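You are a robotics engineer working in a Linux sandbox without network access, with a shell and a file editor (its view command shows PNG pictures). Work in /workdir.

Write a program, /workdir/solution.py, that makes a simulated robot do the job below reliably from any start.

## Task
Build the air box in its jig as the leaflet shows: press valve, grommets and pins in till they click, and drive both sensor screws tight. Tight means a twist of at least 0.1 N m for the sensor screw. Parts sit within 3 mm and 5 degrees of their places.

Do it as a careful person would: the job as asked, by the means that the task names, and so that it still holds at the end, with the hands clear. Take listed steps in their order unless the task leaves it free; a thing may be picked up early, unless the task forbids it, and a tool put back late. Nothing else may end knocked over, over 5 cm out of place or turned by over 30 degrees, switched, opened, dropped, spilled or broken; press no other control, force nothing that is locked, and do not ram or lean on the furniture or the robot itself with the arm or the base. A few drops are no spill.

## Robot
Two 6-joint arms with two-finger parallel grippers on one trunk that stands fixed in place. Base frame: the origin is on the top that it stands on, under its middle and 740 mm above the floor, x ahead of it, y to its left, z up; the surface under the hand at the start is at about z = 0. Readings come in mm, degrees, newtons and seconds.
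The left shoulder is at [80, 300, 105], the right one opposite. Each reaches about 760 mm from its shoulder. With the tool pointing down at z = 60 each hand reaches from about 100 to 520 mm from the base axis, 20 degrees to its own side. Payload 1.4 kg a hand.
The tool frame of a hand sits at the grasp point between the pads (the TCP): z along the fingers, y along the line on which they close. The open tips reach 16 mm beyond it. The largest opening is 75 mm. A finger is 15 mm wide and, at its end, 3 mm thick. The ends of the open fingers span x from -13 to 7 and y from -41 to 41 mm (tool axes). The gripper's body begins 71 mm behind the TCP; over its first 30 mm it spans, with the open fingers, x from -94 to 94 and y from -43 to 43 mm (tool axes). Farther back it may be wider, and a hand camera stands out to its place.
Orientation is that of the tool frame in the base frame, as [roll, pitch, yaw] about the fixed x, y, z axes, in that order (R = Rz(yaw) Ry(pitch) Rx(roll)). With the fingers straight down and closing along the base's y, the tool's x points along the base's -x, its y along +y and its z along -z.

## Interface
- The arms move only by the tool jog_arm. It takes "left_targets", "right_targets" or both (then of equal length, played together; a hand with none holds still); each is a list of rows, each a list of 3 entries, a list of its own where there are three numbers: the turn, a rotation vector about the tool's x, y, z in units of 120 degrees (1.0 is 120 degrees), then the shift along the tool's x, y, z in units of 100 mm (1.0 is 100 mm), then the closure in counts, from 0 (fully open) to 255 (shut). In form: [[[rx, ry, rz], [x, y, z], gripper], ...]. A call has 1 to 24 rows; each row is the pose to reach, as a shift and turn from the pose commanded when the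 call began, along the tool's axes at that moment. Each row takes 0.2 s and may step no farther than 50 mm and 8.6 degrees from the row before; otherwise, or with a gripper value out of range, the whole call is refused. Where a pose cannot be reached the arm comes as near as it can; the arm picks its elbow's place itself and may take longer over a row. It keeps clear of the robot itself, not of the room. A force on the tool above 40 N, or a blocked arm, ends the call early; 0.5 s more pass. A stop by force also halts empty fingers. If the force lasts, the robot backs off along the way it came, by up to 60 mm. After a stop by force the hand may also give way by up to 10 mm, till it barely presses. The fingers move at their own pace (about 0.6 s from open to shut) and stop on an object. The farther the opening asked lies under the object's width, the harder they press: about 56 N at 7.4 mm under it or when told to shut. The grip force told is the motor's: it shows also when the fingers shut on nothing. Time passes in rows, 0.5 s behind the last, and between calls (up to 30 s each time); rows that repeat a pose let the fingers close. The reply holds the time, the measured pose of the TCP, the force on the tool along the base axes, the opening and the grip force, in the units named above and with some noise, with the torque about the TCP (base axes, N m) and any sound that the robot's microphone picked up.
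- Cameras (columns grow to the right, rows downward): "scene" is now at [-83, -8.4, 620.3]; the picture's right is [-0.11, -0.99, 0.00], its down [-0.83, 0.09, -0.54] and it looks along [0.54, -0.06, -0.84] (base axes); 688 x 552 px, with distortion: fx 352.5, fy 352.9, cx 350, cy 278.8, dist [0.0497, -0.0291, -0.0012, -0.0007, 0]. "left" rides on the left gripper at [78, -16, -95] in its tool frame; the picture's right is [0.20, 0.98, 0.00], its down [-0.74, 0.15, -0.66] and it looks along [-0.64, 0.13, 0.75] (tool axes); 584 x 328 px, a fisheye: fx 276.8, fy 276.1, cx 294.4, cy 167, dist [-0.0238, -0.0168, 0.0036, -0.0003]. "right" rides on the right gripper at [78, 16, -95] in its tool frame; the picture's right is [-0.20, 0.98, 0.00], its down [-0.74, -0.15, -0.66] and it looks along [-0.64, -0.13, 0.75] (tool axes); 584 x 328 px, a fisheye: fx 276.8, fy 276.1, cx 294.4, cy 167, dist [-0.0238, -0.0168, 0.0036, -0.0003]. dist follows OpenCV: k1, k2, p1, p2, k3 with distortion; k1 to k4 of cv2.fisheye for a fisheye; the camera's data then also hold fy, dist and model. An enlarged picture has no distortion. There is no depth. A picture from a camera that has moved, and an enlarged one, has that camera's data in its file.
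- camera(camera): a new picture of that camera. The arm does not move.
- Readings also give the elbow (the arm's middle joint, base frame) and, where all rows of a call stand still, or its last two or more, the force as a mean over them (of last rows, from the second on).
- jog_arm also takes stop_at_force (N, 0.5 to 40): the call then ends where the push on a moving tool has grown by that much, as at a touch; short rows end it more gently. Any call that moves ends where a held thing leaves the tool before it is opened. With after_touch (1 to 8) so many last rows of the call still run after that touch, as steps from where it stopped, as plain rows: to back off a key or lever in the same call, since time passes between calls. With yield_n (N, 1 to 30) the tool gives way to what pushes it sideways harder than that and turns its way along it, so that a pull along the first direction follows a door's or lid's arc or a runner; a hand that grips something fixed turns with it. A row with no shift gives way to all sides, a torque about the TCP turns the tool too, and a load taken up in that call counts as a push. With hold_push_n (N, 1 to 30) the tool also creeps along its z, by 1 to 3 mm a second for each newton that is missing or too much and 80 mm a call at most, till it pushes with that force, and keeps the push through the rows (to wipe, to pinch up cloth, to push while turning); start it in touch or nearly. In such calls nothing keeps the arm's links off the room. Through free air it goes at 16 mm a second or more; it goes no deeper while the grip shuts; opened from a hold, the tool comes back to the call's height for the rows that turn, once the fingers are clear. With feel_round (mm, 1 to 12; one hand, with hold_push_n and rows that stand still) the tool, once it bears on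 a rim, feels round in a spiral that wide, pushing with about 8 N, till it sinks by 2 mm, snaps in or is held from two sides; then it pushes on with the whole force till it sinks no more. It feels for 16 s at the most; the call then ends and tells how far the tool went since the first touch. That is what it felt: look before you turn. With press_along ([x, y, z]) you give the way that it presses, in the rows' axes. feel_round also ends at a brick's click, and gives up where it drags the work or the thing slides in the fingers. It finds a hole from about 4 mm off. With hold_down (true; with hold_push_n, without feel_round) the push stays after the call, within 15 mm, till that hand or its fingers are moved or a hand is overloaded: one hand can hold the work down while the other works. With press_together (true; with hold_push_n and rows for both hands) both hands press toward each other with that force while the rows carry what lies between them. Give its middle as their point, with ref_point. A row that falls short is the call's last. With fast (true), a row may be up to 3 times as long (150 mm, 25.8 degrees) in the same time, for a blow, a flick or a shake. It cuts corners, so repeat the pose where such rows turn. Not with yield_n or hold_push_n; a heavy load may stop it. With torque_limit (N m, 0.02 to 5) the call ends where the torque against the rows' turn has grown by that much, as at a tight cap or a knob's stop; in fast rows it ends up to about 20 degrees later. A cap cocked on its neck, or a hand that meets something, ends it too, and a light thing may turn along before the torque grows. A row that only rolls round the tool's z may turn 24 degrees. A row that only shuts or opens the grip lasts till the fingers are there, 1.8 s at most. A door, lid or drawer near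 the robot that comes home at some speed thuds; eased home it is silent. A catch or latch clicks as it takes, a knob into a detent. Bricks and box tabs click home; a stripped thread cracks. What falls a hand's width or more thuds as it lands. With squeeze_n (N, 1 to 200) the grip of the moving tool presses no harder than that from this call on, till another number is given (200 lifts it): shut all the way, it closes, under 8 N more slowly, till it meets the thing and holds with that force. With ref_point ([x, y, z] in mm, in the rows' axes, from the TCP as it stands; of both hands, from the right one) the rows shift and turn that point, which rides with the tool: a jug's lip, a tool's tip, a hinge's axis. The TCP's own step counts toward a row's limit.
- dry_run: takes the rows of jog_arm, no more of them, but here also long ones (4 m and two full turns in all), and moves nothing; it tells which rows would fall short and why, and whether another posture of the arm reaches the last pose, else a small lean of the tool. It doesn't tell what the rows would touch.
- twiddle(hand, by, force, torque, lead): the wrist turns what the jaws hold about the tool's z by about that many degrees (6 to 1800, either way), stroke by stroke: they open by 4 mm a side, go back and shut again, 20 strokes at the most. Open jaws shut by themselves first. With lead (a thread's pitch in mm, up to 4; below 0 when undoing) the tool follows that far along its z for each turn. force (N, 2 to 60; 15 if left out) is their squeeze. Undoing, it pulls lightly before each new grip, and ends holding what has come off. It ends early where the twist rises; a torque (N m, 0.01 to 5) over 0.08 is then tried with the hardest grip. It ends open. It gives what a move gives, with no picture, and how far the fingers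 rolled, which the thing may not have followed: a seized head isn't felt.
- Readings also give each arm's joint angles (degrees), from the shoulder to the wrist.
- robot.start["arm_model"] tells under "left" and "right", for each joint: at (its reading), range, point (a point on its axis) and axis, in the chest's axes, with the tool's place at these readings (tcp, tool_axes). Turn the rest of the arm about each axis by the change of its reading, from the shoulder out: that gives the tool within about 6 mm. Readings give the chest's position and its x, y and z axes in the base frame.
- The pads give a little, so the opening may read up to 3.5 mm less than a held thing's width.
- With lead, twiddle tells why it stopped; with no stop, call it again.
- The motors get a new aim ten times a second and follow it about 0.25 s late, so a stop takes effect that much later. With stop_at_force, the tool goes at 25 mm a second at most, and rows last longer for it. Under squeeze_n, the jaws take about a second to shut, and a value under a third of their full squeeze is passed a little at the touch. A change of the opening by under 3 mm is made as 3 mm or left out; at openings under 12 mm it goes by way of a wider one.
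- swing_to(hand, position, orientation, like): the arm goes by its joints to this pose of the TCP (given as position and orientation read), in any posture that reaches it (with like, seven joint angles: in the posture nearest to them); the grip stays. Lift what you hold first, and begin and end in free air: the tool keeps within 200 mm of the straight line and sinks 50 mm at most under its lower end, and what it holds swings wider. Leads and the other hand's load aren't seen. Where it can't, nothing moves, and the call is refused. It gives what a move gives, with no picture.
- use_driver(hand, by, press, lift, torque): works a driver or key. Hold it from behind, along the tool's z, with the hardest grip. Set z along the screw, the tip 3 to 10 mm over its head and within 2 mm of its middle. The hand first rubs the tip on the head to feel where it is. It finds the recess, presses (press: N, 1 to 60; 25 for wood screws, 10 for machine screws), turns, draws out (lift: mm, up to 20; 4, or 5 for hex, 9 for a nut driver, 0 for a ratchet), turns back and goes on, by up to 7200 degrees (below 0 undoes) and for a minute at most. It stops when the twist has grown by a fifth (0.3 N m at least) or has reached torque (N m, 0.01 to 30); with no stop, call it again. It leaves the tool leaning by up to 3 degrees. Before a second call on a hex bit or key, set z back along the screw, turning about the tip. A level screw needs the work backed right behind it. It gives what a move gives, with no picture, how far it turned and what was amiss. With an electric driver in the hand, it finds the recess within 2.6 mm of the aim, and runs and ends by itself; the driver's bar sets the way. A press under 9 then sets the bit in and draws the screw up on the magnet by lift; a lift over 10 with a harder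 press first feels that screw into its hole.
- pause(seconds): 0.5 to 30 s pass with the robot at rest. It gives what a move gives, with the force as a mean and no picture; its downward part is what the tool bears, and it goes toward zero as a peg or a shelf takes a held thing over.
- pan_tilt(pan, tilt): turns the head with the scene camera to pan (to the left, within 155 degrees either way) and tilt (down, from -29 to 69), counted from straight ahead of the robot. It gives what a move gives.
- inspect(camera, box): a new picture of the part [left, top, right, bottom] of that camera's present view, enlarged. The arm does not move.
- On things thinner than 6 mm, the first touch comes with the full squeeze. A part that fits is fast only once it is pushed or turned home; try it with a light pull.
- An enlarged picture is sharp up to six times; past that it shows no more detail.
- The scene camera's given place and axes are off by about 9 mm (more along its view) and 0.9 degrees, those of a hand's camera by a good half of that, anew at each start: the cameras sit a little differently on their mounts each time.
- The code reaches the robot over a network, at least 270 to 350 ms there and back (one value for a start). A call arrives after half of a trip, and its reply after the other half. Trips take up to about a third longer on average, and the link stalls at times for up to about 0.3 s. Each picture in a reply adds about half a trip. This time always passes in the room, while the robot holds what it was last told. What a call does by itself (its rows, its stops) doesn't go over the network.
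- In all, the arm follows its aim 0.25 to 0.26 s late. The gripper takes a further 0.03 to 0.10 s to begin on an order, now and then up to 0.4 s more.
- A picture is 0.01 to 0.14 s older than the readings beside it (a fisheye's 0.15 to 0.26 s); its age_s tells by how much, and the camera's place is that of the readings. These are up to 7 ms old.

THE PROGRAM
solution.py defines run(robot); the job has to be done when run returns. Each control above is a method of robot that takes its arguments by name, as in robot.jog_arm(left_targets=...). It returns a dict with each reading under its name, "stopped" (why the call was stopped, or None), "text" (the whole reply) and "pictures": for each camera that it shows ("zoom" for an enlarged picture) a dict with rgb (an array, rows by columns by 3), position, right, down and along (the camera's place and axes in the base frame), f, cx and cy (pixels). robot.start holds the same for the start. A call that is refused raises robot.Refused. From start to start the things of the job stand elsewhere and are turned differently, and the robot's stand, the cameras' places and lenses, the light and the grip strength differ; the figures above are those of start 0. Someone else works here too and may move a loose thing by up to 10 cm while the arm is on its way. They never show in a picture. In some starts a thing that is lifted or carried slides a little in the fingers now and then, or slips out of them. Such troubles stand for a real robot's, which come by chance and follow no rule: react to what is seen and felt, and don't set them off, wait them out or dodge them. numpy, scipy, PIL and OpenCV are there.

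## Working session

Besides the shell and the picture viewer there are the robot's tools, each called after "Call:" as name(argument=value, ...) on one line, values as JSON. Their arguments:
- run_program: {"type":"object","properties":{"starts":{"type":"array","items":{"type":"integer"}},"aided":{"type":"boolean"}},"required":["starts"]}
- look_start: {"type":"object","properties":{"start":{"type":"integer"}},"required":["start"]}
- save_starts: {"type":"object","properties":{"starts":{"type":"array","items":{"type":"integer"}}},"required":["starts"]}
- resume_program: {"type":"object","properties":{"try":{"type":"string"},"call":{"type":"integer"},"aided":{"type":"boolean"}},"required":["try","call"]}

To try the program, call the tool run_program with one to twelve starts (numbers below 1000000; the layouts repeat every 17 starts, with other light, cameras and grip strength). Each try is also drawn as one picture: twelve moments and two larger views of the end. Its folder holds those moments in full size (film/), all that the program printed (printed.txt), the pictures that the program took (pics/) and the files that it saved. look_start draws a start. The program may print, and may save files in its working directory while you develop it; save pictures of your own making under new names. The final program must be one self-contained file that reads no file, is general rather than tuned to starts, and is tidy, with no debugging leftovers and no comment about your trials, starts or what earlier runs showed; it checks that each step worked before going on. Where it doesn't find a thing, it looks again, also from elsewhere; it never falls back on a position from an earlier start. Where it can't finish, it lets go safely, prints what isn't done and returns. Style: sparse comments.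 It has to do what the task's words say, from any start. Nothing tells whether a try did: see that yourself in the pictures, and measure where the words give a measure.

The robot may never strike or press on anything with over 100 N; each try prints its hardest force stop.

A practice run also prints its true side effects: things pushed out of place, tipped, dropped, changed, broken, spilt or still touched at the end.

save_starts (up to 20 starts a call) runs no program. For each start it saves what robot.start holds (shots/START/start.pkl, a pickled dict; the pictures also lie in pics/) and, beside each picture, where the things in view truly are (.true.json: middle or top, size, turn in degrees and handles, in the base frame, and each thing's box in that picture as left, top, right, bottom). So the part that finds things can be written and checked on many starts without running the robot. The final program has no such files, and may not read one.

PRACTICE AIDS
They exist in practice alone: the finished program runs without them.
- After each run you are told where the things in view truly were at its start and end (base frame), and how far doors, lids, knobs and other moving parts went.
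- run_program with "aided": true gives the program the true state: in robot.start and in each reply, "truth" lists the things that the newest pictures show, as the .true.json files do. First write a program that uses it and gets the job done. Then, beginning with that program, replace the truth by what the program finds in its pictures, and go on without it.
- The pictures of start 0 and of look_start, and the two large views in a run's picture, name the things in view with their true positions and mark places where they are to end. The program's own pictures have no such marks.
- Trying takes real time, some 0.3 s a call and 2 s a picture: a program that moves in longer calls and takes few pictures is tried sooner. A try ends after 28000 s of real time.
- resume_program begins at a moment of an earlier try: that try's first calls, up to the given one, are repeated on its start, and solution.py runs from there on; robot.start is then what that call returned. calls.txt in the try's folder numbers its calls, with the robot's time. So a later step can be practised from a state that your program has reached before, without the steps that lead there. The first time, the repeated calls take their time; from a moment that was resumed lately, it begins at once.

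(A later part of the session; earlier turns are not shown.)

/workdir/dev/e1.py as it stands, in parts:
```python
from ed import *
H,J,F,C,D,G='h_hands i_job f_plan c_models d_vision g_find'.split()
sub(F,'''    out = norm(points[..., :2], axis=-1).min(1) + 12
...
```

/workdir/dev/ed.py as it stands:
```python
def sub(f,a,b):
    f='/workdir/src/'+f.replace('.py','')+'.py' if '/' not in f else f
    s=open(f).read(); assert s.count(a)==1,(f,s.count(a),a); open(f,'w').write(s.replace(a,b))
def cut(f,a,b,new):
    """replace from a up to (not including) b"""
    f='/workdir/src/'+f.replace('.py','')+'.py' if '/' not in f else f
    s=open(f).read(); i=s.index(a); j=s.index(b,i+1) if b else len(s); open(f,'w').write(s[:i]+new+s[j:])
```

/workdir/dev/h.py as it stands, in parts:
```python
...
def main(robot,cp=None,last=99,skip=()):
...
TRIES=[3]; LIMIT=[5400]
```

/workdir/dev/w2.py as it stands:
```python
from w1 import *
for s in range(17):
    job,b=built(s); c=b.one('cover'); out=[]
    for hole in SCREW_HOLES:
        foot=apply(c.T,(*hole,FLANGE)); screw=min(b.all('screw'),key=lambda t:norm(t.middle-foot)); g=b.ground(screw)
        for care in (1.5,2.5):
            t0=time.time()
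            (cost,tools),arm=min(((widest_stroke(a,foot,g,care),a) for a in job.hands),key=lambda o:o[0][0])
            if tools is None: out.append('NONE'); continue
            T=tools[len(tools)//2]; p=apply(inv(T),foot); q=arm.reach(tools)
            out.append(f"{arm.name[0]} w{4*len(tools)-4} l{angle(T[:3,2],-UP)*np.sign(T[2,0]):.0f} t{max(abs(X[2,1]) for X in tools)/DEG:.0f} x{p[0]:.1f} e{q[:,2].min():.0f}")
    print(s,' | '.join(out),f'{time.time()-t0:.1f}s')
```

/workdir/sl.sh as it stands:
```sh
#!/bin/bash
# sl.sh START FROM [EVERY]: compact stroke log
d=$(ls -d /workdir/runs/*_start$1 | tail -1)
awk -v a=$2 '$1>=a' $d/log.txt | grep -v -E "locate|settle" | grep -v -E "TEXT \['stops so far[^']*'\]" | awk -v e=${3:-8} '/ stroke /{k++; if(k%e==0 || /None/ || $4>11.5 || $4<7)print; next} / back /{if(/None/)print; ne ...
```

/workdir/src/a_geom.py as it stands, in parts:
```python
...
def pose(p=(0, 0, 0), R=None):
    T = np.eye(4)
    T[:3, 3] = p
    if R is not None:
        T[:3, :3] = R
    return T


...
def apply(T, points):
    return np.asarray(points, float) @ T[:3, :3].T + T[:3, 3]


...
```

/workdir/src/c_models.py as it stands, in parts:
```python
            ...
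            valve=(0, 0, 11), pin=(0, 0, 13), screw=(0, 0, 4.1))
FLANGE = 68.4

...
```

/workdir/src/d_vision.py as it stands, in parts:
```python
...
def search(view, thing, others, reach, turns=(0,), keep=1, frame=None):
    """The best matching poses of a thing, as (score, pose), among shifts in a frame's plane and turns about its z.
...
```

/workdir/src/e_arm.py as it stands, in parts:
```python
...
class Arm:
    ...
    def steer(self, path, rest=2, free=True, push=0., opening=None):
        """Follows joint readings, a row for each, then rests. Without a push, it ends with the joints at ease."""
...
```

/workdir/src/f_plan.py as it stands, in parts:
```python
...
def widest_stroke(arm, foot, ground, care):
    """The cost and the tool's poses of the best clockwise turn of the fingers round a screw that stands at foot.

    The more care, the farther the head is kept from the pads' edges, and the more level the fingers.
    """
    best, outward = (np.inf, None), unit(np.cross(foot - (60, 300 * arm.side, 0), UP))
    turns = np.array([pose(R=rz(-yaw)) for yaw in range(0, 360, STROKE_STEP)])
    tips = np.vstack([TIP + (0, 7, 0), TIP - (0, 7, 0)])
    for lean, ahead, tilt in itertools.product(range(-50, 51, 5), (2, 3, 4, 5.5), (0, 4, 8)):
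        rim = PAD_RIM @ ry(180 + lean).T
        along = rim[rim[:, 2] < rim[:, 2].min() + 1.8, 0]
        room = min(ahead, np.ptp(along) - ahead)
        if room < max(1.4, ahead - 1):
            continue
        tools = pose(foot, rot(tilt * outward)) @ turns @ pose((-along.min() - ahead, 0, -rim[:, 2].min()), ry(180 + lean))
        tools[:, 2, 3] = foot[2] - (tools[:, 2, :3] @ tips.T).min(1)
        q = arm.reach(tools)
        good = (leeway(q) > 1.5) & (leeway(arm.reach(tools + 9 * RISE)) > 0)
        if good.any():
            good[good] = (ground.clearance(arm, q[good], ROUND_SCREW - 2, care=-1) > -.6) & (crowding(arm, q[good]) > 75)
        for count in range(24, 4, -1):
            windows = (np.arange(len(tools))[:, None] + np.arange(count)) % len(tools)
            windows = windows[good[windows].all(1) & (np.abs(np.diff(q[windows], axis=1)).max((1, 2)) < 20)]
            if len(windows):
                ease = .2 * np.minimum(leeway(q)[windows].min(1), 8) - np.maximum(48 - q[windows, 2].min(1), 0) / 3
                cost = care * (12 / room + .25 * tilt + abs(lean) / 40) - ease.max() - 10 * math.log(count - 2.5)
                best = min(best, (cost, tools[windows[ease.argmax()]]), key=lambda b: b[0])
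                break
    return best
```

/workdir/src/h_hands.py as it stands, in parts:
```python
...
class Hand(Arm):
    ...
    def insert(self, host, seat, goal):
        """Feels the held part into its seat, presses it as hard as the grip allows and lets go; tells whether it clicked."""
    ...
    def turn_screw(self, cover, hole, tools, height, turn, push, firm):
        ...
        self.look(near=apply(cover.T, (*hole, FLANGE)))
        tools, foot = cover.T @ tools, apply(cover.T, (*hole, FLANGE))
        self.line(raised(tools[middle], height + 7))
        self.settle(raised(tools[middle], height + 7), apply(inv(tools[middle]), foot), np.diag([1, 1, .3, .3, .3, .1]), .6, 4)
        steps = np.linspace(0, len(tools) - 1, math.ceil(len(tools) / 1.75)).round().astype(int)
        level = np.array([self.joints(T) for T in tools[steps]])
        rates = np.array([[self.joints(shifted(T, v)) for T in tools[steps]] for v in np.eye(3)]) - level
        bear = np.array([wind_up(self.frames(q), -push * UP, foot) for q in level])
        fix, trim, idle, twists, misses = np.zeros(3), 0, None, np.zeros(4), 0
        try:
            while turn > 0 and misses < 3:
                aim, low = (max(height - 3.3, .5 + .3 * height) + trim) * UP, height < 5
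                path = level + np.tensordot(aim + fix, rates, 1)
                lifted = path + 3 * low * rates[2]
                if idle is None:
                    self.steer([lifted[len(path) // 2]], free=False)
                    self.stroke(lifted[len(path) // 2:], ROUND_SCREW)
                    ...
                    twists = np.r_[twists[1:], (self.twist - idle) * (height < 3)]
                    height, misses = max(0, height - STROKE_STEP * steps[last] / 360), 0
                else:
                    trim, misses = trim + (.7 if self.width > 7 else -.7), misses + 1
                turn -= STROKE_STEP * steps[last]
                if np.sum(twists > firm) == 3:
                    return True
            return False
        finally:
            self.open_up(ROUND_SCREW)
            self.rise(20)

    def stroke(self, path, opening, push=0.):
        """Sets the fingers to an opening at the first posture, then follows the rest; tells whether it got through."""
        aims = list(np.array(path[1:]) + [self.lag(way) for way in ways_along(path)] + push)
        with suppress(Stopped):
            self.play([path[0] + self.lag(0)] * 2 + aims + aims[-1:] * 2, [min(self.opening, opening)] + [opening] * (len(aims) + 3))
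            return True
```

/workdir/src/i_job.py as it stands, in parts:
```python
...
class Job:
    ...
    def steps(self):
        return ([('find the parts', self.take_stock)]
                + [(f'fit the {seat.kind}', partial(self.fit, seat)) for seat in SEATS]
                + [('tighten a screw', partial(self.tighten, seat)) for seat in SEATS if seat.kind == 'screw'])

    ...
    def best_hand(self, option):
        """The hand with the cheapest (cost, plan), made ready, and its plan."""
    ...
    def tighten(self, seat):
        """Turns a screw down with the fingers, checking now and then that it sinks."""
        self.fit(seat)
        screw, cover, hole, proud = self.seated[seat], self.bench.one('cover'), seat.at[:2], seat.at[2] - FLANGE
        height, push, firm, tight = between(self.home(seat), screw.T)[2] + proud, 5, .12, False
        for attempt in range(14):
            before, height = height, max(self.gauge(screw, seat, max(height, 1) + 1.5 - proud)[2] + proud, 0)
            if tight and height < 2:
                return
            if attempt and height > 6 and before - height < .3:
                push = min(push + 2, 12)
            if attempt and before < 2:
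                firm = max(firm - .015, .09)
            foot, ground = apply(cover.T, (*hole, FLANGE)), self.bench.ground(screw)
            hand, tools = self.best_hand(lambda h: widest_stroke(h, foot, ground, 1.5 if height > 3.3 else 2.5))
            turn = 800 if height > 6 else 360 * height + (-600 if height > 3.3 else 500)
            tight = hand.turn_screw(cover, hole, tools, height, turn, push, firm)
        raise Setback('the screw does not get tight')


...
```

```bash
cd /workdir; ./sl.sh 157 350 3 | head -120
```

```text
 350 STEP 15 tighten a screw robot 0s real 1s cpu 1s mem 122
 354 gauge screw True [-0.2 0.1 -0.2 0.3 -0.4 -0.0] sup 0.84 TRUE-est [-0.4 0.4 0.1] tilt 0/1
 354 turn_screw right h 6.78 turn 800 window 44 push 5 tilt 4 lean 10
 368 stroke w 9.30 M 0.09 err [0.8 2.1 -3.8] tip [-60.7 5.9 1.3] F [-5.8 -3.2 0.4] (145, -31) True
 374 stroke w 9.60 M 0.05 err [0.7 1.1 -3.0] tip [-59.5 5.3 2.0] F [-6.5 -3.1 -0.2] (144, -162) True
 380 stroke w 9.30 M 0.07 err [0.3 1.7 -3.8] tip [-60.0 5.0 0.8] F [-5.3 -1.1 1.4] (144, 66) True
 386 stroke w 9.30 M 0.06 err [0.6 1.1 -3.3] tip [-59.6 5.4 1.0] F [-6.2 -3.6 -0.8] (143, -65) True
 392 stroke w 9.60 M 0.07 err [0.4 1.1 -2.5] tip [-59.7 5.4 1.6] F [-5.3 -2.8 -0.3] (143, 161) True
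 398 stroke w 9.30 M 0.08 err [-0.6 0.2 -2.0] tip [-59.1 4.6 1.9] F [-6.7 -3.5 -0.4] (143, 28) True
 402 turn_screw -> False
 406 gauge screw True [-0.2 0.2 -2.3 0.2 -0.3 0.0] sup 0.80 TRUE-est [0.6 0.4 0.3] tilt 0/1
 406 turn_screw right h 4.70 turn 1091.34 window 44 push 5 tilt 4 lean 10
 418 stroke w 9.60 M 0.08 err [-1.9 -0.3 0.1] tip [-58.7 4.2 1.8] F [-6.7 -2.2 1.0] (142, -107) True
 424 stroke w 9.30 M 0.08 err [-1.2 -0.2 1.3] tip [-58.5 3.8 2.4] F [-6.1 -1.3 -0.3] (142, 120) True
 430 stroke w 9.60 M 0.10 err [-0.3 -0.2 0.5] tip [-58.3 4.7 1.6] F [-6.5 -1.2 -0.2] (142, -14) True
 436 stroke w 9.60 M 0.09 err [-0.5 -0.5 0.7] tip [-58.1 4.5 1.6] F [-5.5 -1.8 0.1] (141, -148) True
 442 stroke w 9.60 M 0.08 err [-1.1 0.2 0.8] tip [-58.7 4.0 1.5] F [-5.5 -0.9 -0.3] (141, 78) True
 448 stroke w 9.30 M 0.02 err [-1.5 -0.5 1.2] tip [-58.3 3.5 1.9] F [-4.8 -2.1 0.1] (141, -58) True
 454 stroke w 9.00 M 0.08 err [-0.4 -0.2 1.7] tip [-58.8 4.7 2.2] F [-5.3 -0.5 0.3] (140, 164) True
 460 stroke w 9.00 M 0.12 err [-0.5 -0.2 1.4] tip [-58.7 4.6 1.9] F [-6.5 -2.9 0.7] (140, 26) True
 466 turn_screw -> False
 470 gauge screw True [-0.2 0.1 -5.5 -0.0 -0.2 -0.0] sup 0.85 TRUE-est [0.2 0.7 0.6] tilt 0/0
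 470 turn_screw right h 1.51 turn 1044.99 window 40 push 5 tilt 4 lean 10
 480 stroke w 9.00 M 0.05 err [-2.9 -0.2 0.2] tip [-59.8 3.0 1.8] F [-5.6 -2.6 0.9] (139, -106) True
 486 stroke w 9.00 M 0.06 err [-2.2 -1.0 1.2] tip [-59.2 3.4 1.8] F [-5.2 -2.5 -0.8] (139, 124) True
 492 stroke w 9.00 M 0.10 err [-2.6 -0.2 1.3] tip [-61.1 1.2 1.9] F [-5.1 -1.4 0.4] (139, 89) True
 498 stroke w 9.00 M 0.27 err [-3.9 -0.9 1.3] tip [-59.1 2.7 1.7] F [-6.6 -2.1 -0.7] (139, 86) True
 504 stroke w 9.00 M 0.05 err [-3.0 -0.4 1.2] tip [-60.6 0.8 1.7] F [-4.3 -2.3 0.0] (139, 85) True
 510 stroke w 9.00 M 0.04 err [-3.0 -0.7 1.2] tip [-60.2 1.2 1.7] F [-5.2 -2.0 0.0] (139, 84) True
 516 stroke w 9.00 M 0.06 err [-3.1 -0.3 1.1] tip [-60.8 1.1 1.5] F [-5.4 -0.8 0.8] (139, 83) True
 522 stroke w 9.00 M 0.11 err [-3.6 -1.0 1.5] tip [-59.9 1.1 1.8] F [-4.6 -1.6 0.5] (139, 81) True
 528 stroke w 9.00 M 0.26 err [-3.7 -0.4 1.4] tip [-59.1 2.9 1.6] F [-6.0 -2.6 0.6] (139, 80) True
 534 stroke w 9.00 M 0.08 err [-3.5 -0.8 1.3] tip [-59.9 0.9 1.7] F [-4.2 -1.1 0.3] (139, 79) True
 540 stroke w 9.00 M 0.12 err [-4.2 -1.6 1.3] tip [-58.8 0.4 1.6] F [-5.3 -1.7 -0.7] (139, 77) True
 546 stroke w 9.00 M 0.07 err [-3.9 -0.9 1.1] tip [-59.6 0.6 1.5] F [-4.8 -2.5 0.2] (139, 77) True
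 552 stroke w 9.00 M 0.14 err [-3.6 -0.4 1.2] tip [-59.9 0.7 1.6] F [-4.8 -1.7 0.2] (139, 75) True
 558 stroke w 9.00 M 0.23 err [-4.3 -0.7 1.4] tip [-58.2 2.4 1.6] F [-5.3 -1.6 -0.1] (139, 74) True
 562 turn_screw -> False
 566 gauge screw True [-0.2 0.1 -5.8 0.3 -0.6 0.0] sup 0.86 TRUE-est [-0.9 1.7 -0.0] tilt 0/1
 566 turn_screw right h 1.24 turn 948.00 window 40 push 5 tilt 4 lean 10
 575 stroke w 0.00 M 0.08 err [0.0 -0.6 2.1] tip [-59.6 5.3 3.8] F [-5.7 -2.1 -3.0] (139, 75) True
 577 stroke w 0.00 M 0.10 err [-1.9 -0.1 3.8] tip [-59.7 2.6 4.0] F [-6.0 -1.9 -2.0] (139, 75) True
 583 stroke w 9.00 M 0.20 err [-1.3 -0.9 2.2] tip [-59.8 0.2 1.7] F [-4.3 -2.0 0.1] (139, 63) True
 585 turn_screw -> True
 589 gauge screw True [-0.2 0.2 -6.1 0.4 -0.6 0.0] sup 0.83 TRUE-est [-1.0 2.4 0.1] tilt 0/1
 589 STEP 16 tighten a screw robot 1392s real 1655s cpu 27s mem 277
 593 gauge screw True [-0.2 0.1 -0.2 -0.3 -0.4 0.0] sup 0.86 TRUE-est [-1.6 2.5 0.5] tilt 0/0
 593 turn_screw right h 6.79 turn 800 window 68 push 5 tilt 8 lean 3
 608 stroke w 9.60 M 0.11 err [-0.6 -2.8 -1.5] tip [3.3 1.0 1.8] F [3.4 -0.6 5.4] (144, 6) True
 614 stroke w 9.30 M 0.11 err [-0.7 -2.4 -1.0] tip [2.9 1.7 1.3] F [2.8 -1.3 7.3] (144, 163) True
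 618 TEXT ['stopped in row 15 (right hand): the force on the tool passed its limit at 40 N (the readings are from after the stop); the commanded pose is now the measured one'] stopped in row
 618 stroke w 9.30 M -0.03 err [-2.1 -1.9 -0.6] tip [2.6 0.4 1.3] F [-0.2 0.3 1.5] (143, 29) None
 621 stroke w 9.60 M 0.05 err [-0.9 -2.4 -1.3] tip [2.9 1.3 1.3] F [2.8 -0.6 6.9] (143, -39) True
 627 stroke w 9.30 M 0.08 err [-0.8 -2.4 -1.1] tip [3.6 1.5 2.3] F [4.1 -1.0 2.9] (143, 122) True
 629 turn_screw -> False
 633 gauge screw True [-0.2 -0.1 -2.6 -0.4 -0.7 0.0] sup 0.82 TRUE-est [0.0 2.3 0.5] tilt 0/1
 633 turn_screw right h 4.42 turn 991.64 window 92 push 5 tilt 0 lean 0
 646 stroke w 9.60 M 0.07 err [-1.2 -0.5 1.6] tip [-11.4 0.8 2.1] F [2.8 -2.4 2.1] (142, -149) True
 652 stroke w 9.60 M 0.13 err [-2.6 -1.2 0.7] tip [-10.8 -0.3 1.0] F [2.9 -1.6 3.0] (141, -65) True
 658 stroke w 9.30 M 0.11 err [-2.3 -0.0 3.2] tip [-11.7 0.1 3.3] F [3.4 -2.2 3.2] (140, 19) True
 664 stroke w 9.30 M 0.07 err [2.1 -4.5 3.1] tip [-8.3 -1.7 2.9] F [4.9 -1.3 5.6] (140, -160) True
 666 turn_screw -> False
 670 gauge screw True [-0.2 -0.0 -5.4 -0.2 -0.5 -0.0] sup 0.81 TRUE-est [-0.0 1.1 0.1] tilt 0/1
 670 turn_screw right h 1.62 turn 1084.96 window 92 push 5 tilt 0 lean 0
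 684 stroke w 9.60 M 0.08 err [-0.7 -0.9 1.8] tip [-9.9 -2.4 1.5] F [3.5 -0.9 4.2] (140, 69) True
 690 stroke w 9.00 M 0.02 err [-0.8 -0.5 2.6] tip [-9.9 -2.1 2.2] F [2.3 -0.5 3.0] (139, -61) True
 696 stroke w 9.30 M 0.19 err [-1.4 -1.8 1.3] tip [-8.5 -2.8 0.8] F [5.2 -1.3 4.9] (139, -172) True
 702 stroke w 9.60 M 0.21 err [-0.2 -1.9 1.3] tip [-7.9 -3.7 0.7] F [3.8 -1.4 4.3] (139, -177) True
 704 turn_screw -> True
 708 gauge screw True [-0.1 -0.0 -6.2 -0.5 -0.4 0.0] sup 0.79 TRUE-est [0.2 3.0 0.0] tilt 0/1
 708 STEP 17 end robot 1770s real 2267s cpu 52s
 712 END housing [2.0 0.0 47.0] -91.00 0 [12.0, 82.0]
 712 END filter [186.0 -32.0 29.0] 114.00 0 [0.0, 58.0]
 712 END cover [1.0 1.0 115.0] -91.00 0 [75.0, 154.0]
 712 END sensor [-5.0 30.0 140.0] -93.00 0 [116.0, 164.0]
 712 END valve [26.0 162.0 9.0] 144.00 0 [0.0, 18.0]
 712 END grommet [-156.0 -286.0 11.0] 126.00 0 [0.0, 23.0]
 712 END grommet [39.0 263.0 13.0] -148.00 66 [-8.0, 34.0]
 712 END grommet [-230.0 299.0 11.0] 124.00 0 [0.0, 23.0]
 712 END pin [34.0 211.0 8.0] -47.00 90 [0.0, 16.0]
 712 END pin [-111.0 214.0 8.0] 56.00 90 [0.0, 16.0]
 712 END pin [-123.0 155.0 8.0] -23.00 90 [0.0, 16.0]
 712 END pin [-67.0 432.0 8.0] -146.00 90 [0.0, 16.0]
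 712 END screw [1.0 54.0 139.0] 64.00 0 [130.0, 148.0]
 712 END screw [1.0 6.0 139.0] -176.00 0 [130.0, 148.0]
```

```bash
cd /workdir; awk '($1>=472 && $1<=512) || ($1>=568 && $1<=585) || ($1>=692 && $1<=704)' runs/037_start157/log.txt | grep -v locate | sed -E 's/  +/ /g; s/ True$//' | cut -c1-130
```

```text
 476 settle 0.50
 478 back w 15.90 M 0.04 err [-1.6 -0.6 -0.3] tip [-59.1 4.0 4.1] F [-6.8 -2.0 -4.5] (140, -66)
 479 back w 15.90 M -0.04 err [1.2 0.5 0.9] tip [-61.4 1.7 2.2] F [4.9 2.4 3.0] (140, -66)
 480 stroke w 9.00 M 0.05 err [-2.9 -0.2 0.2] tip [-59.8 3.0 1.8] F [-5.6 -2.6 0.9] (139, -106)
 481 back w 15.90 M -0.04 err [0.9 -0.0 1.0] tip [-60.9 1.0 2.1] F [4.2 2.6 2.6] (139, -106)
 482 stroke w 9.00 M 0.08 err [-2.6 -0.6 0.6] tip [-59.4 2.8 1.7] F [-4.5 -1.4 0.3] (139, -149)
 483 back w 15.90 M -0.06 err [-0.4 0.0 1.1] tip [-61.2 -0.5 1.8] F [5.0 2.8 3.6] (139, -150)
 484 stroke w 9.00 M 0.07 err [-1.4 -1.0 1.1] tip [-59.2 3.7 1.9] F [-5.7 -2.4 -0.4] (139, 167)
 485 back w 16.20 M -0.02 err [-0.5 -0.1 1.8] tip [-61.1 -0.2 2.3] F [4.1 3.4 4.8] (139, 166)
 486 stroke w 9.00 M 0.06 err [-2.2 -1.0 1.2] tip [-59.2 3.4 1.8] F [-5.2 -2.5 -0.8] (139, 124)
 487 back w 16.20 M -0.05 err [-0.6 0.7 1.5] tip [-62.0 0.1 1.9] F [4.7 2.2 4.1] (139, 124)
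 488 stroke w 9.30 M 0.21 err [-2.8 -0.5 1.1] tip [-59.9 3.0 1.6] F [-4.8 -1.9 -0.1] (139, 90)
 489 back w 16.20 M -0.05 err [-0.9 0.5 1.6] tip [-61.4 -0.1 2.1] F [4.2 2.4 2.5] (139, 90)
 490 stroke w 9.00 M 0.12 err [-2.4 -0.4 0.7] tip [-61.0 1.2 1.4] F [-4.9 -2.1 0.2] (139, 90)
 491 back w 15.90 M -0.03 err [-1.2 0.3 1.6] tip [-61.1 -0.3 2.0] F [3.9 2.6 4.5] (139, 90)
 492 stroke w 9.00 M 0.10 err [-2.6 -0.2 1.3] tip [-61.1 1.2 1.9] F [-5.1 -1.4 0.4] (139, 89)
 493 back w 15.90 M -0.07 err [-1.6 0.3 1.8] tip [-61.1 -0.4 2.1] F [5.1 2.2 4.0] (139, 89)
 494 stroke w 9.00 M 0.11 err [-3.3 -0.7 1.4] tip [-60.6 0.8 2.0] F [-4.8 -0.5 -0.1] (139, 89)
 495 back w 15.90 M -0.04 err [-1.0 0.3 1.7] tip [-61.2 0.6 2.0] F [4.1 1.6 3.9] (139, 89)
 496 stroke w 9.00 M 0.10 err [-3.4 -0.6 1.1] tip [-60.8 1.0 1.7] F [-5.3 -2.0 0.5] (139, 89)
 497 back w 15.90 M -0.03 err [-0.4 0.5 1.7] tip [-61.3 1.1 2.1] F [5.5 2.0 3.3] (139, 89)
 498 stroke w 9.00 M 0.27 err [-3.9 -0.9 1.3] tip [-59.1 2.7 1.7] F [-6.6 -2.1 -0.7] (139, 86)
 499 back w 16.20 M -0.02 err [-0.4 0.6 1.7] tip [-61.4 0.6 2.0] F [5.6 2.4 3.0] (139, 86)
 500 stroke w 9.00 M 0.09 err [-3.1 -0.4 1.1] tip [-60.9 0.8 1.7] F [-4.4 -2.3 -0.2] (139, 86)
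 501 back w 15.90 M -0.02 err [-0.8 1.0 1.6] tip [-61.7 0.1 1.9] F [3.3 1.1 4.5] (139, 86)
 502 stroke w 9.00 M 0.14 err [-2.7 -0.2 1.2] tip [-61.0 1.0 1.7] F [-5.4 -1.7 -0.4] (139, 85)
 503 back w 15.90 M -0.09 err [-1.0 0.8 1.7] tip [-61.3 -0.0 1.9] F [3.8 1.9 2.8] (139, 85)
 504 stroke w 9.00 M 0.05 err [-3.0 -0.4 1.2] tip [-60.6 0.8 1.7] F [-4.3 -2.3 0.0] (139, 85)
 505 back w 15.90 M -0.04 err [-0.7 1.0 1.8] tip [-61.4 0.5 2.1] F [4.9 1.7 4.8] (139, 85)
 506 stroke w 9.00 M 0.03 err [-2.9 0.1 1.2] tip [-61.0 1.1 1.7] F [-5.5 -1.0 0.3] (139, 85)
 507 back w 15.90 M -0.05 err [-1.2 0.6 2.0] tip [-60.9 -0.1 2.3] F [4.2 1.3 3.8] (139, 85)
 508 stroke w 9.00 M 0.27 err [-3.8 -0.8 1.5] tip [-58.5 2.4 1.8] F [-5.6 -1.3 -0.2] (139, 84)
 509 back w 16.20 M -0.06 err [-1.9 0.0 1.9] tip [-60.4 -0.6 2.1] F [5.0 1.9 3.5] (139, 84)
 510 stroke w 9.00 M 0.04 err [-3.0 -0.7 1.2] tip [-60.2 1.2 1.7] F [-5.2 -2.0 0.0] (139, 84)
 511 back w 15.90 M -0.07 err [-1.5 0.5 1.8] tip [-61.3 0.2 2.0] F [4.1 2.9 4.5] (139, 84)
 512 stroke w 9.00 M 0.08 err [-3.4 -0.6 0.7] tip [-60.7 1.1 1.2] F [-4.6 -1.5 1.0] (139, 84)
 571 settle 0.49
 573 back w 16.50 M 0.05 err [0.4 0.1 0.5] tip [-59.9 5.8 4.9] F [-5.7 -2.7 -4.1] (139, 74)
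 574 back w 16.50 M -0.05 err [1.5 1.4 1.7] tip [-62.5 1.6 3.2] F [4.5 2.2 3.1] (139, 74)
 575 stroke w 0.00 M 0.08 err [0.0 -0.6 2.1] tip [-59.6 5.3 3.8] F [-5.7 -2.1 -3.0] (139, 75)
 576 back w 15.90 M -0.04 err [2.3 2.1 2.4] tip [-62.9 1.6 2.4] F [4.1 1.9 2.5] (139, 75)
 577 stroke w 0.00 M 0.10 err [-1.9 -0.1 3.8] tip [-59.7 2.6 4.0] F [-6.0 -1.9 -2.0] (139, 75)
 578 back w 15.90 M -0.08 err [1.3 1.1 2.6] tip [-61.1 -0.1 1.8] F [4.3 1.2 2.6] (139, 75)
 579 stroke w 9.00 M 0.19 err [-0.2 0.3 2.0] tip [-59.4 3.5 1.4] F [-5.4 -2.6 -0.9] (139, 74)
 580 back w 15.90 M -0.06 err [1.6 1.0 2.6] tip [-61.2 0.4 1.9] F [4.4 1.7 2.5] (139, 74)
 581 stroke w 9.00 M 0.19 err [-0.9 -0.7 1.7] tip [-60.0 0.6 1.2] F [-5.3 -1.9 0.2] (139, 63)
 582 back w 16.20 M -0.01 err [0.3 1.1 2.6] tip [-61.2 -1.0 1.9] F [5.0 1.8 2.8] (139, 63)
 583 stroke w 9.00 M 0.20 err [-1.3 -0.9 2.2] tip [-59.8 0.2 1.7] F [-4.3 -2.0 0.1] (139, 63)
 585 turn_screw ->
 692 stroke w 9.60 M 0.11 err [-1.0 -1.4 1.3] tip [-8.9 -2.2 0.9] F [4.0 -1.0 4.2] (139, -104)
 693 back w 15.60 M -0.06 err [-1.2 1.2 2.2] tip [-7.4 -5.4 2.0] F [4.2 0.0 3.8] (139, -105)
 694 stroke w 9.00 M 0.16 err [-0.4 -0.5 2.1] tip [-9.6 -2.1 1.6] F [3.9 0.0 3.7] (139, -147)
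 695 back w 16.20 M -0.07 err [-0.3 0.5 1.4] tip [-6.5 -4.3 1.1] F [4.3 0.4 2.6] (139, -147)
 696 stroke w 9.30 M 0.19 err [-1.4 -1.8 1.3] tip [-8.5 -2.8 0.8] F [5.2 -1.3 4.9] (139, -172)
 697 back w 15.30 M -0.02 err [-1.0 0.3 1.9] tip [-6.8 -5.3 1.5] F [3.4 -0.1 2.8] (139, -172)
 698 stroke w 9.00 M 0.26 err [-0.6 -2.4 2.4] tip [-8.3 -2.4 1.9] F [3.4 -1.4 5.0] (139, -173)
 699 back w 15.90 M -0.05 err [-0.8 -0.1 2.6] tip [-6.7 -5.0 2.2] F [3.4 -0.7 2.5] (139, -174)
 700 stroke w 9.30 M 0.20 err [-0.9 -1.4 2.6] tip [-8.1 -4.4 2.0] F [4.5 0.9 5.2] (139, -174)
 701 back w 16.20 M -0.07 err [-1.1 0.6 1.4] tip [-7.6 -5.3 1.0] F [4.3 -1.0 3.4] (139, -174)
 702 stroke w 9.60 M 0.21 err [-0.2 -1.9 1.3] tip [-7.9 -3.7 0.7] F [3.8 -1.4 4.3] (139, -177)
 704 turn_screw ->
```

```bash
cd /workdir; for d in runs/035_start153 runs/035_start160 runs/035_start165 runs/035_start157 runs/034_start*; do python - $d <<'E'
import sys,re,numpy as np
rows=[];head=None
def flush():
    if head and rows:
        a=np.array(rows); print(sys.argv[1][-8:],head,'| n',len(a),'back z',np.percentile(a[:,1],[10,50,90]).round(1),'errz',np.median(a[:,0]).round(1))
for l in open(sys.argv[1]+'/log.txt'):
    if 'turn_screw r' in l or 'turn_screw l' in l:
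        flush(); rows=[]; head=' '.join(l.split()[2:5]+l.split()[-2:])
    m=re.search(r'back w \S+ M \S+ err \[\S+ \S+ (\S+)\] tip \[\S+ \S+ (\S+)\]',l)
    if m: rows.append((float(m[1]),float(m[2])))
flush()
E
done
```

```text
start153 left h 6.89 lean 12 | n 40 back z [2.8 3.8 5.2] errz 0.8
start153 left h 4.02 lean -55 | n 14 back z [1.1 1.4 2.3] errz 3.7
start153 right h 2.83 lean -7 | n 18 back z [0.9 1.5 1.8] errz 3.8
start153 right h 1.73 lean -7 | n 11 back z [0.6 1.1 1.7] errz 1.9
start153 left h 0.46 lean -55 | n 4 back z [0.9 1.8 3.2] errz 3.4
start153 right h 0.16 lean -7 | n 4 back z [-0.2  0.6  2. ] errz 1.9
start153 right h 0.90 lean -7 | n 4 back z [0.5 0.8 1.1] errz 1.2
start153 left h 2.69 lean 12 | n 6 back z [1.2 1.3 1.4] errz 2.2
start160 left h 6.94 lean -55 | n 20 back z [1.3 1.8 2.5] errz -2.4
start160 right h 4.38 lean -7 | n 17 back z [1.2 1.3 1.6] errz 0.5
start160 left h 3.13 lean -55 | n 22 back z [0.8 1.2 1.7] errz 3.8
start160 left h 0.57 lean -55 | n 4 back z [1.2 3.2 5.1] errz 5.2
start160 right h 0.86 lean -7 | n 6 back z [-0.6  1.1  2. ] errz 2.0
start160 right h 1.34 lean -7 | n 4 back z [0.7 1.  3.5] errz 3.0
start160 right h 0.89 lean -8 | n 5 back z [0.7 0.7 2.6] errz 1.4
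start160 right h 8.79 lean -7 | n 4 back z [5.  6.2 6.9] errz 0.7
start160 left h 0.96 lean 16 | n 4 back z [0.7 2.  3.6] errz 2.4
start165 right h 6.87 lean 0 | n 17 back z [0.8 0.9 3.1] errz -3.7
start157 right h 6.67 lean 10 | n 25 back z [1.8 2.6 3.8] errz -2.1
start157 right h 4.42 lean -5 | n 61 back z [0.9 1.1 1.2] errz 4.0
start157 right h 6.86 lean 7 | n 17 back z [2.4 3.2 4.4] errz 1.4
```

```bash
cd /workdir/dev; cat > _e.py <<'EOF'
from ed import *
sub('c_models','FLANGE = 68.4','FLANGE = 69.3')
sub('f_plan','''        along = rim[rim[:, 2] < rim[:, 2].min() + 1.8, 0]
        room = min(ahead, np.ptp(along) - ahead)
        if room < max(1.4, ahead - 1):
            continue
        tools = pose(foot, rot(tilt * outward)) @ turns @ pose((-along.min() - ahead, 0, -rim[:, 2].min()), ry(180 + lean))
''','''        along, _, rises = (rim - rim[:, 2].min() * UP)[rim[:, 2] < rim[:, 2].min() + 1.5].T
        room, head = min(ahead, np.ptp(along) - ahead), along.min() + ahead
        if room < max(1.4, ahead - 1):
            continue
        rise = rises[np.abs(along - head) < .4].min()
        tools = pose(foot, rot(tilt * outward)) @ turns @ pose((-head, 0, -rim[:, 2].min()), ry(180 + lean))
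''')
sub('f_plan','for count in range(24, 4, -1):','for count in range(18, 4, -1):')
sub('f_plan','care * (12 / room + .25 * tilt + abs(lean) / 40)','care * (12 / room + 2 * rise + .3 * tilt)')
sub('f_plan','range(-50, 51, 5), (2, 3, 4, 5.5), (0, 4, 8))','[*range(-50, 51, 5), -7.5, -2.5, 2.5], (2, 3, 4, 5.5), (0, 2, 4, 8))')
cut('h_hands','        fix, trim, idle, twists, misses =','        finally:\n            self.open_up','''        fix, trim, idle, twists, misses = np.zeros(3), 0, None, np.zeros(5), 0
        try:
            while turn > 0 and misses < 3:
                # A sinking screw would drag the tips onto the flange; a seated one is gripped as deep as can be,
                # in short strokes that end well clear of the sensor.
                low, seated = height < 4.2, twists.max() > firm
                aim = (trim + (-.3 if seated else max(height - 1.8, 1.4))) * UP
                last = min(round(.65 * (len(steps) - 1)), 4) if seated else len(steps) - 1
                path = level + np.tensordot(aim + fix, rates, 1)
                lifted = path + (2.5 * low + 1.5 * seated) * rates[2]
                if idle is None:
                    self.steer([lifted[len(path) // 2]], free=False)
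                    self.stroke(lifted[len(path) // 2:], ROUND_SCREW)
                    idle = self.twist
                here = np.argmin(norm(path - self.q, axis=1))
                self.stroke([path[here], *lifted[:here][::-1], path[0]], ROUND_SCREW)
                fix = np.clip(fix - .5 * (apply(self.T @ inv(tools[0]), foot) - foot - aim), (-2, -2, low - 2), 2)
                if self.stroke(path[:last + 1], 0, bear[1:last + 1] * (not low)) and 7 < self.width < 11.5:
                    twists = np.r_[twists[1:], (self.twist - idle) * (height < 2)]
                    height, misses = max(0, height - STROKE_STEP * steps[last] / 360), 0
                else:
                    trim, misses = trim + (.7 if self.width > 7 else -.7), misses + 1
                turn = min(turn, 280 if seated and not height else math.inf) - STROKE_STEP * steps[last]
                if np.sum(twists > firm) == 4:
                    return True
            return False
''')
cut('i_job','            if tight and height < 2:',"            tight = hand.turn_screw",'''            if tight and height < 1.2:
                return
            if attempt and height > 5 and before - height < .3:
                push = min(push + 2, 12)
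            if attempt and before < .6:
                firm = max(firm - .015, .09)
            foot, ground = apply(cover.T, (*hole, FLANGE)), self.bench.ground(screw)
            hand, tools = self.best_hand(lambda h: widest_stroke(h, foot, ground, 1.5 if height > 2.4 else 3))
            turn = 800 if height > 5 else 360 * height + (-300 if height > 2.4 else 500)
''')
sub('/workdir/dev/w2.py','(1.5,2.5)','(1.5,3)')
sub('/workdir/dev/w2.py','range(17)','(0,2,3,5,8,9)')
EOF
python _e.py; python w2.py
```

```text
0 r w40 l-6 t2 x3.7 e61 | r w40 l-6 t2 x3.7 e61 | r w68 l-2 t2 x1.0 e71 | r w68 l-2 t2 x1.0 e71 1.1s
2 r w48 l-2 t2 x3.5 e77 | r w40 l-2 t2 x2.5 e78 | r w68 l-0 t0 x1.0 e84 | r w68 l-0 t0 x1.0 e84 1.1s
3 l w60 l3 t0 x3.5 e85 | l w44 l-0 t0 x2.5 e88 | l w68 l-0 t0 x1.0 e89 | l w68 l-0 t0 x1.0 e89 1.0s
5 l w56 l6 t2 x2.4 e90 | l w44 l-0 t0 x2.5 e92 | l w68 l-0 t0 x1.0 e84 | l w68 l-0 t0 x1.0 e84 1.0s
8 l w32 l4 t2 x3.5 e81 | l w28 l6 t2 x2.4 e83 | l w68 l-8 t0 x1.3 e64 | l w68 l4 t4 x1.0 e65 1.1s
9 r w48 l-2 t2 x3.5 e79 | r w40 l-0 t0 x2.5 e77 | r w68 l-0 t0 x1.0 e89 | r w68 l-0 t0 x1.0 e89 1.2s
```

```bash
cd /workdir
cat > solution.py <<'F'
import os, sys
os.environ['OPENBLAS_NUM_THREADS'] = os.environ['OMP_NUM_THREADS'] = '1'
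sys.path.insert(0, '/workdir/dev')
import h
def run(robot):
    h.LIMIT[0] = 8000
    h.TRIES[0] = 5
    h.main(robot, None, 99)
F
cd dev; python -c "import h; print('ok')"; df -h /workdir | tail -1
```

```text
ok
/dev/vda        252G  6.5G   75G   8% /
```

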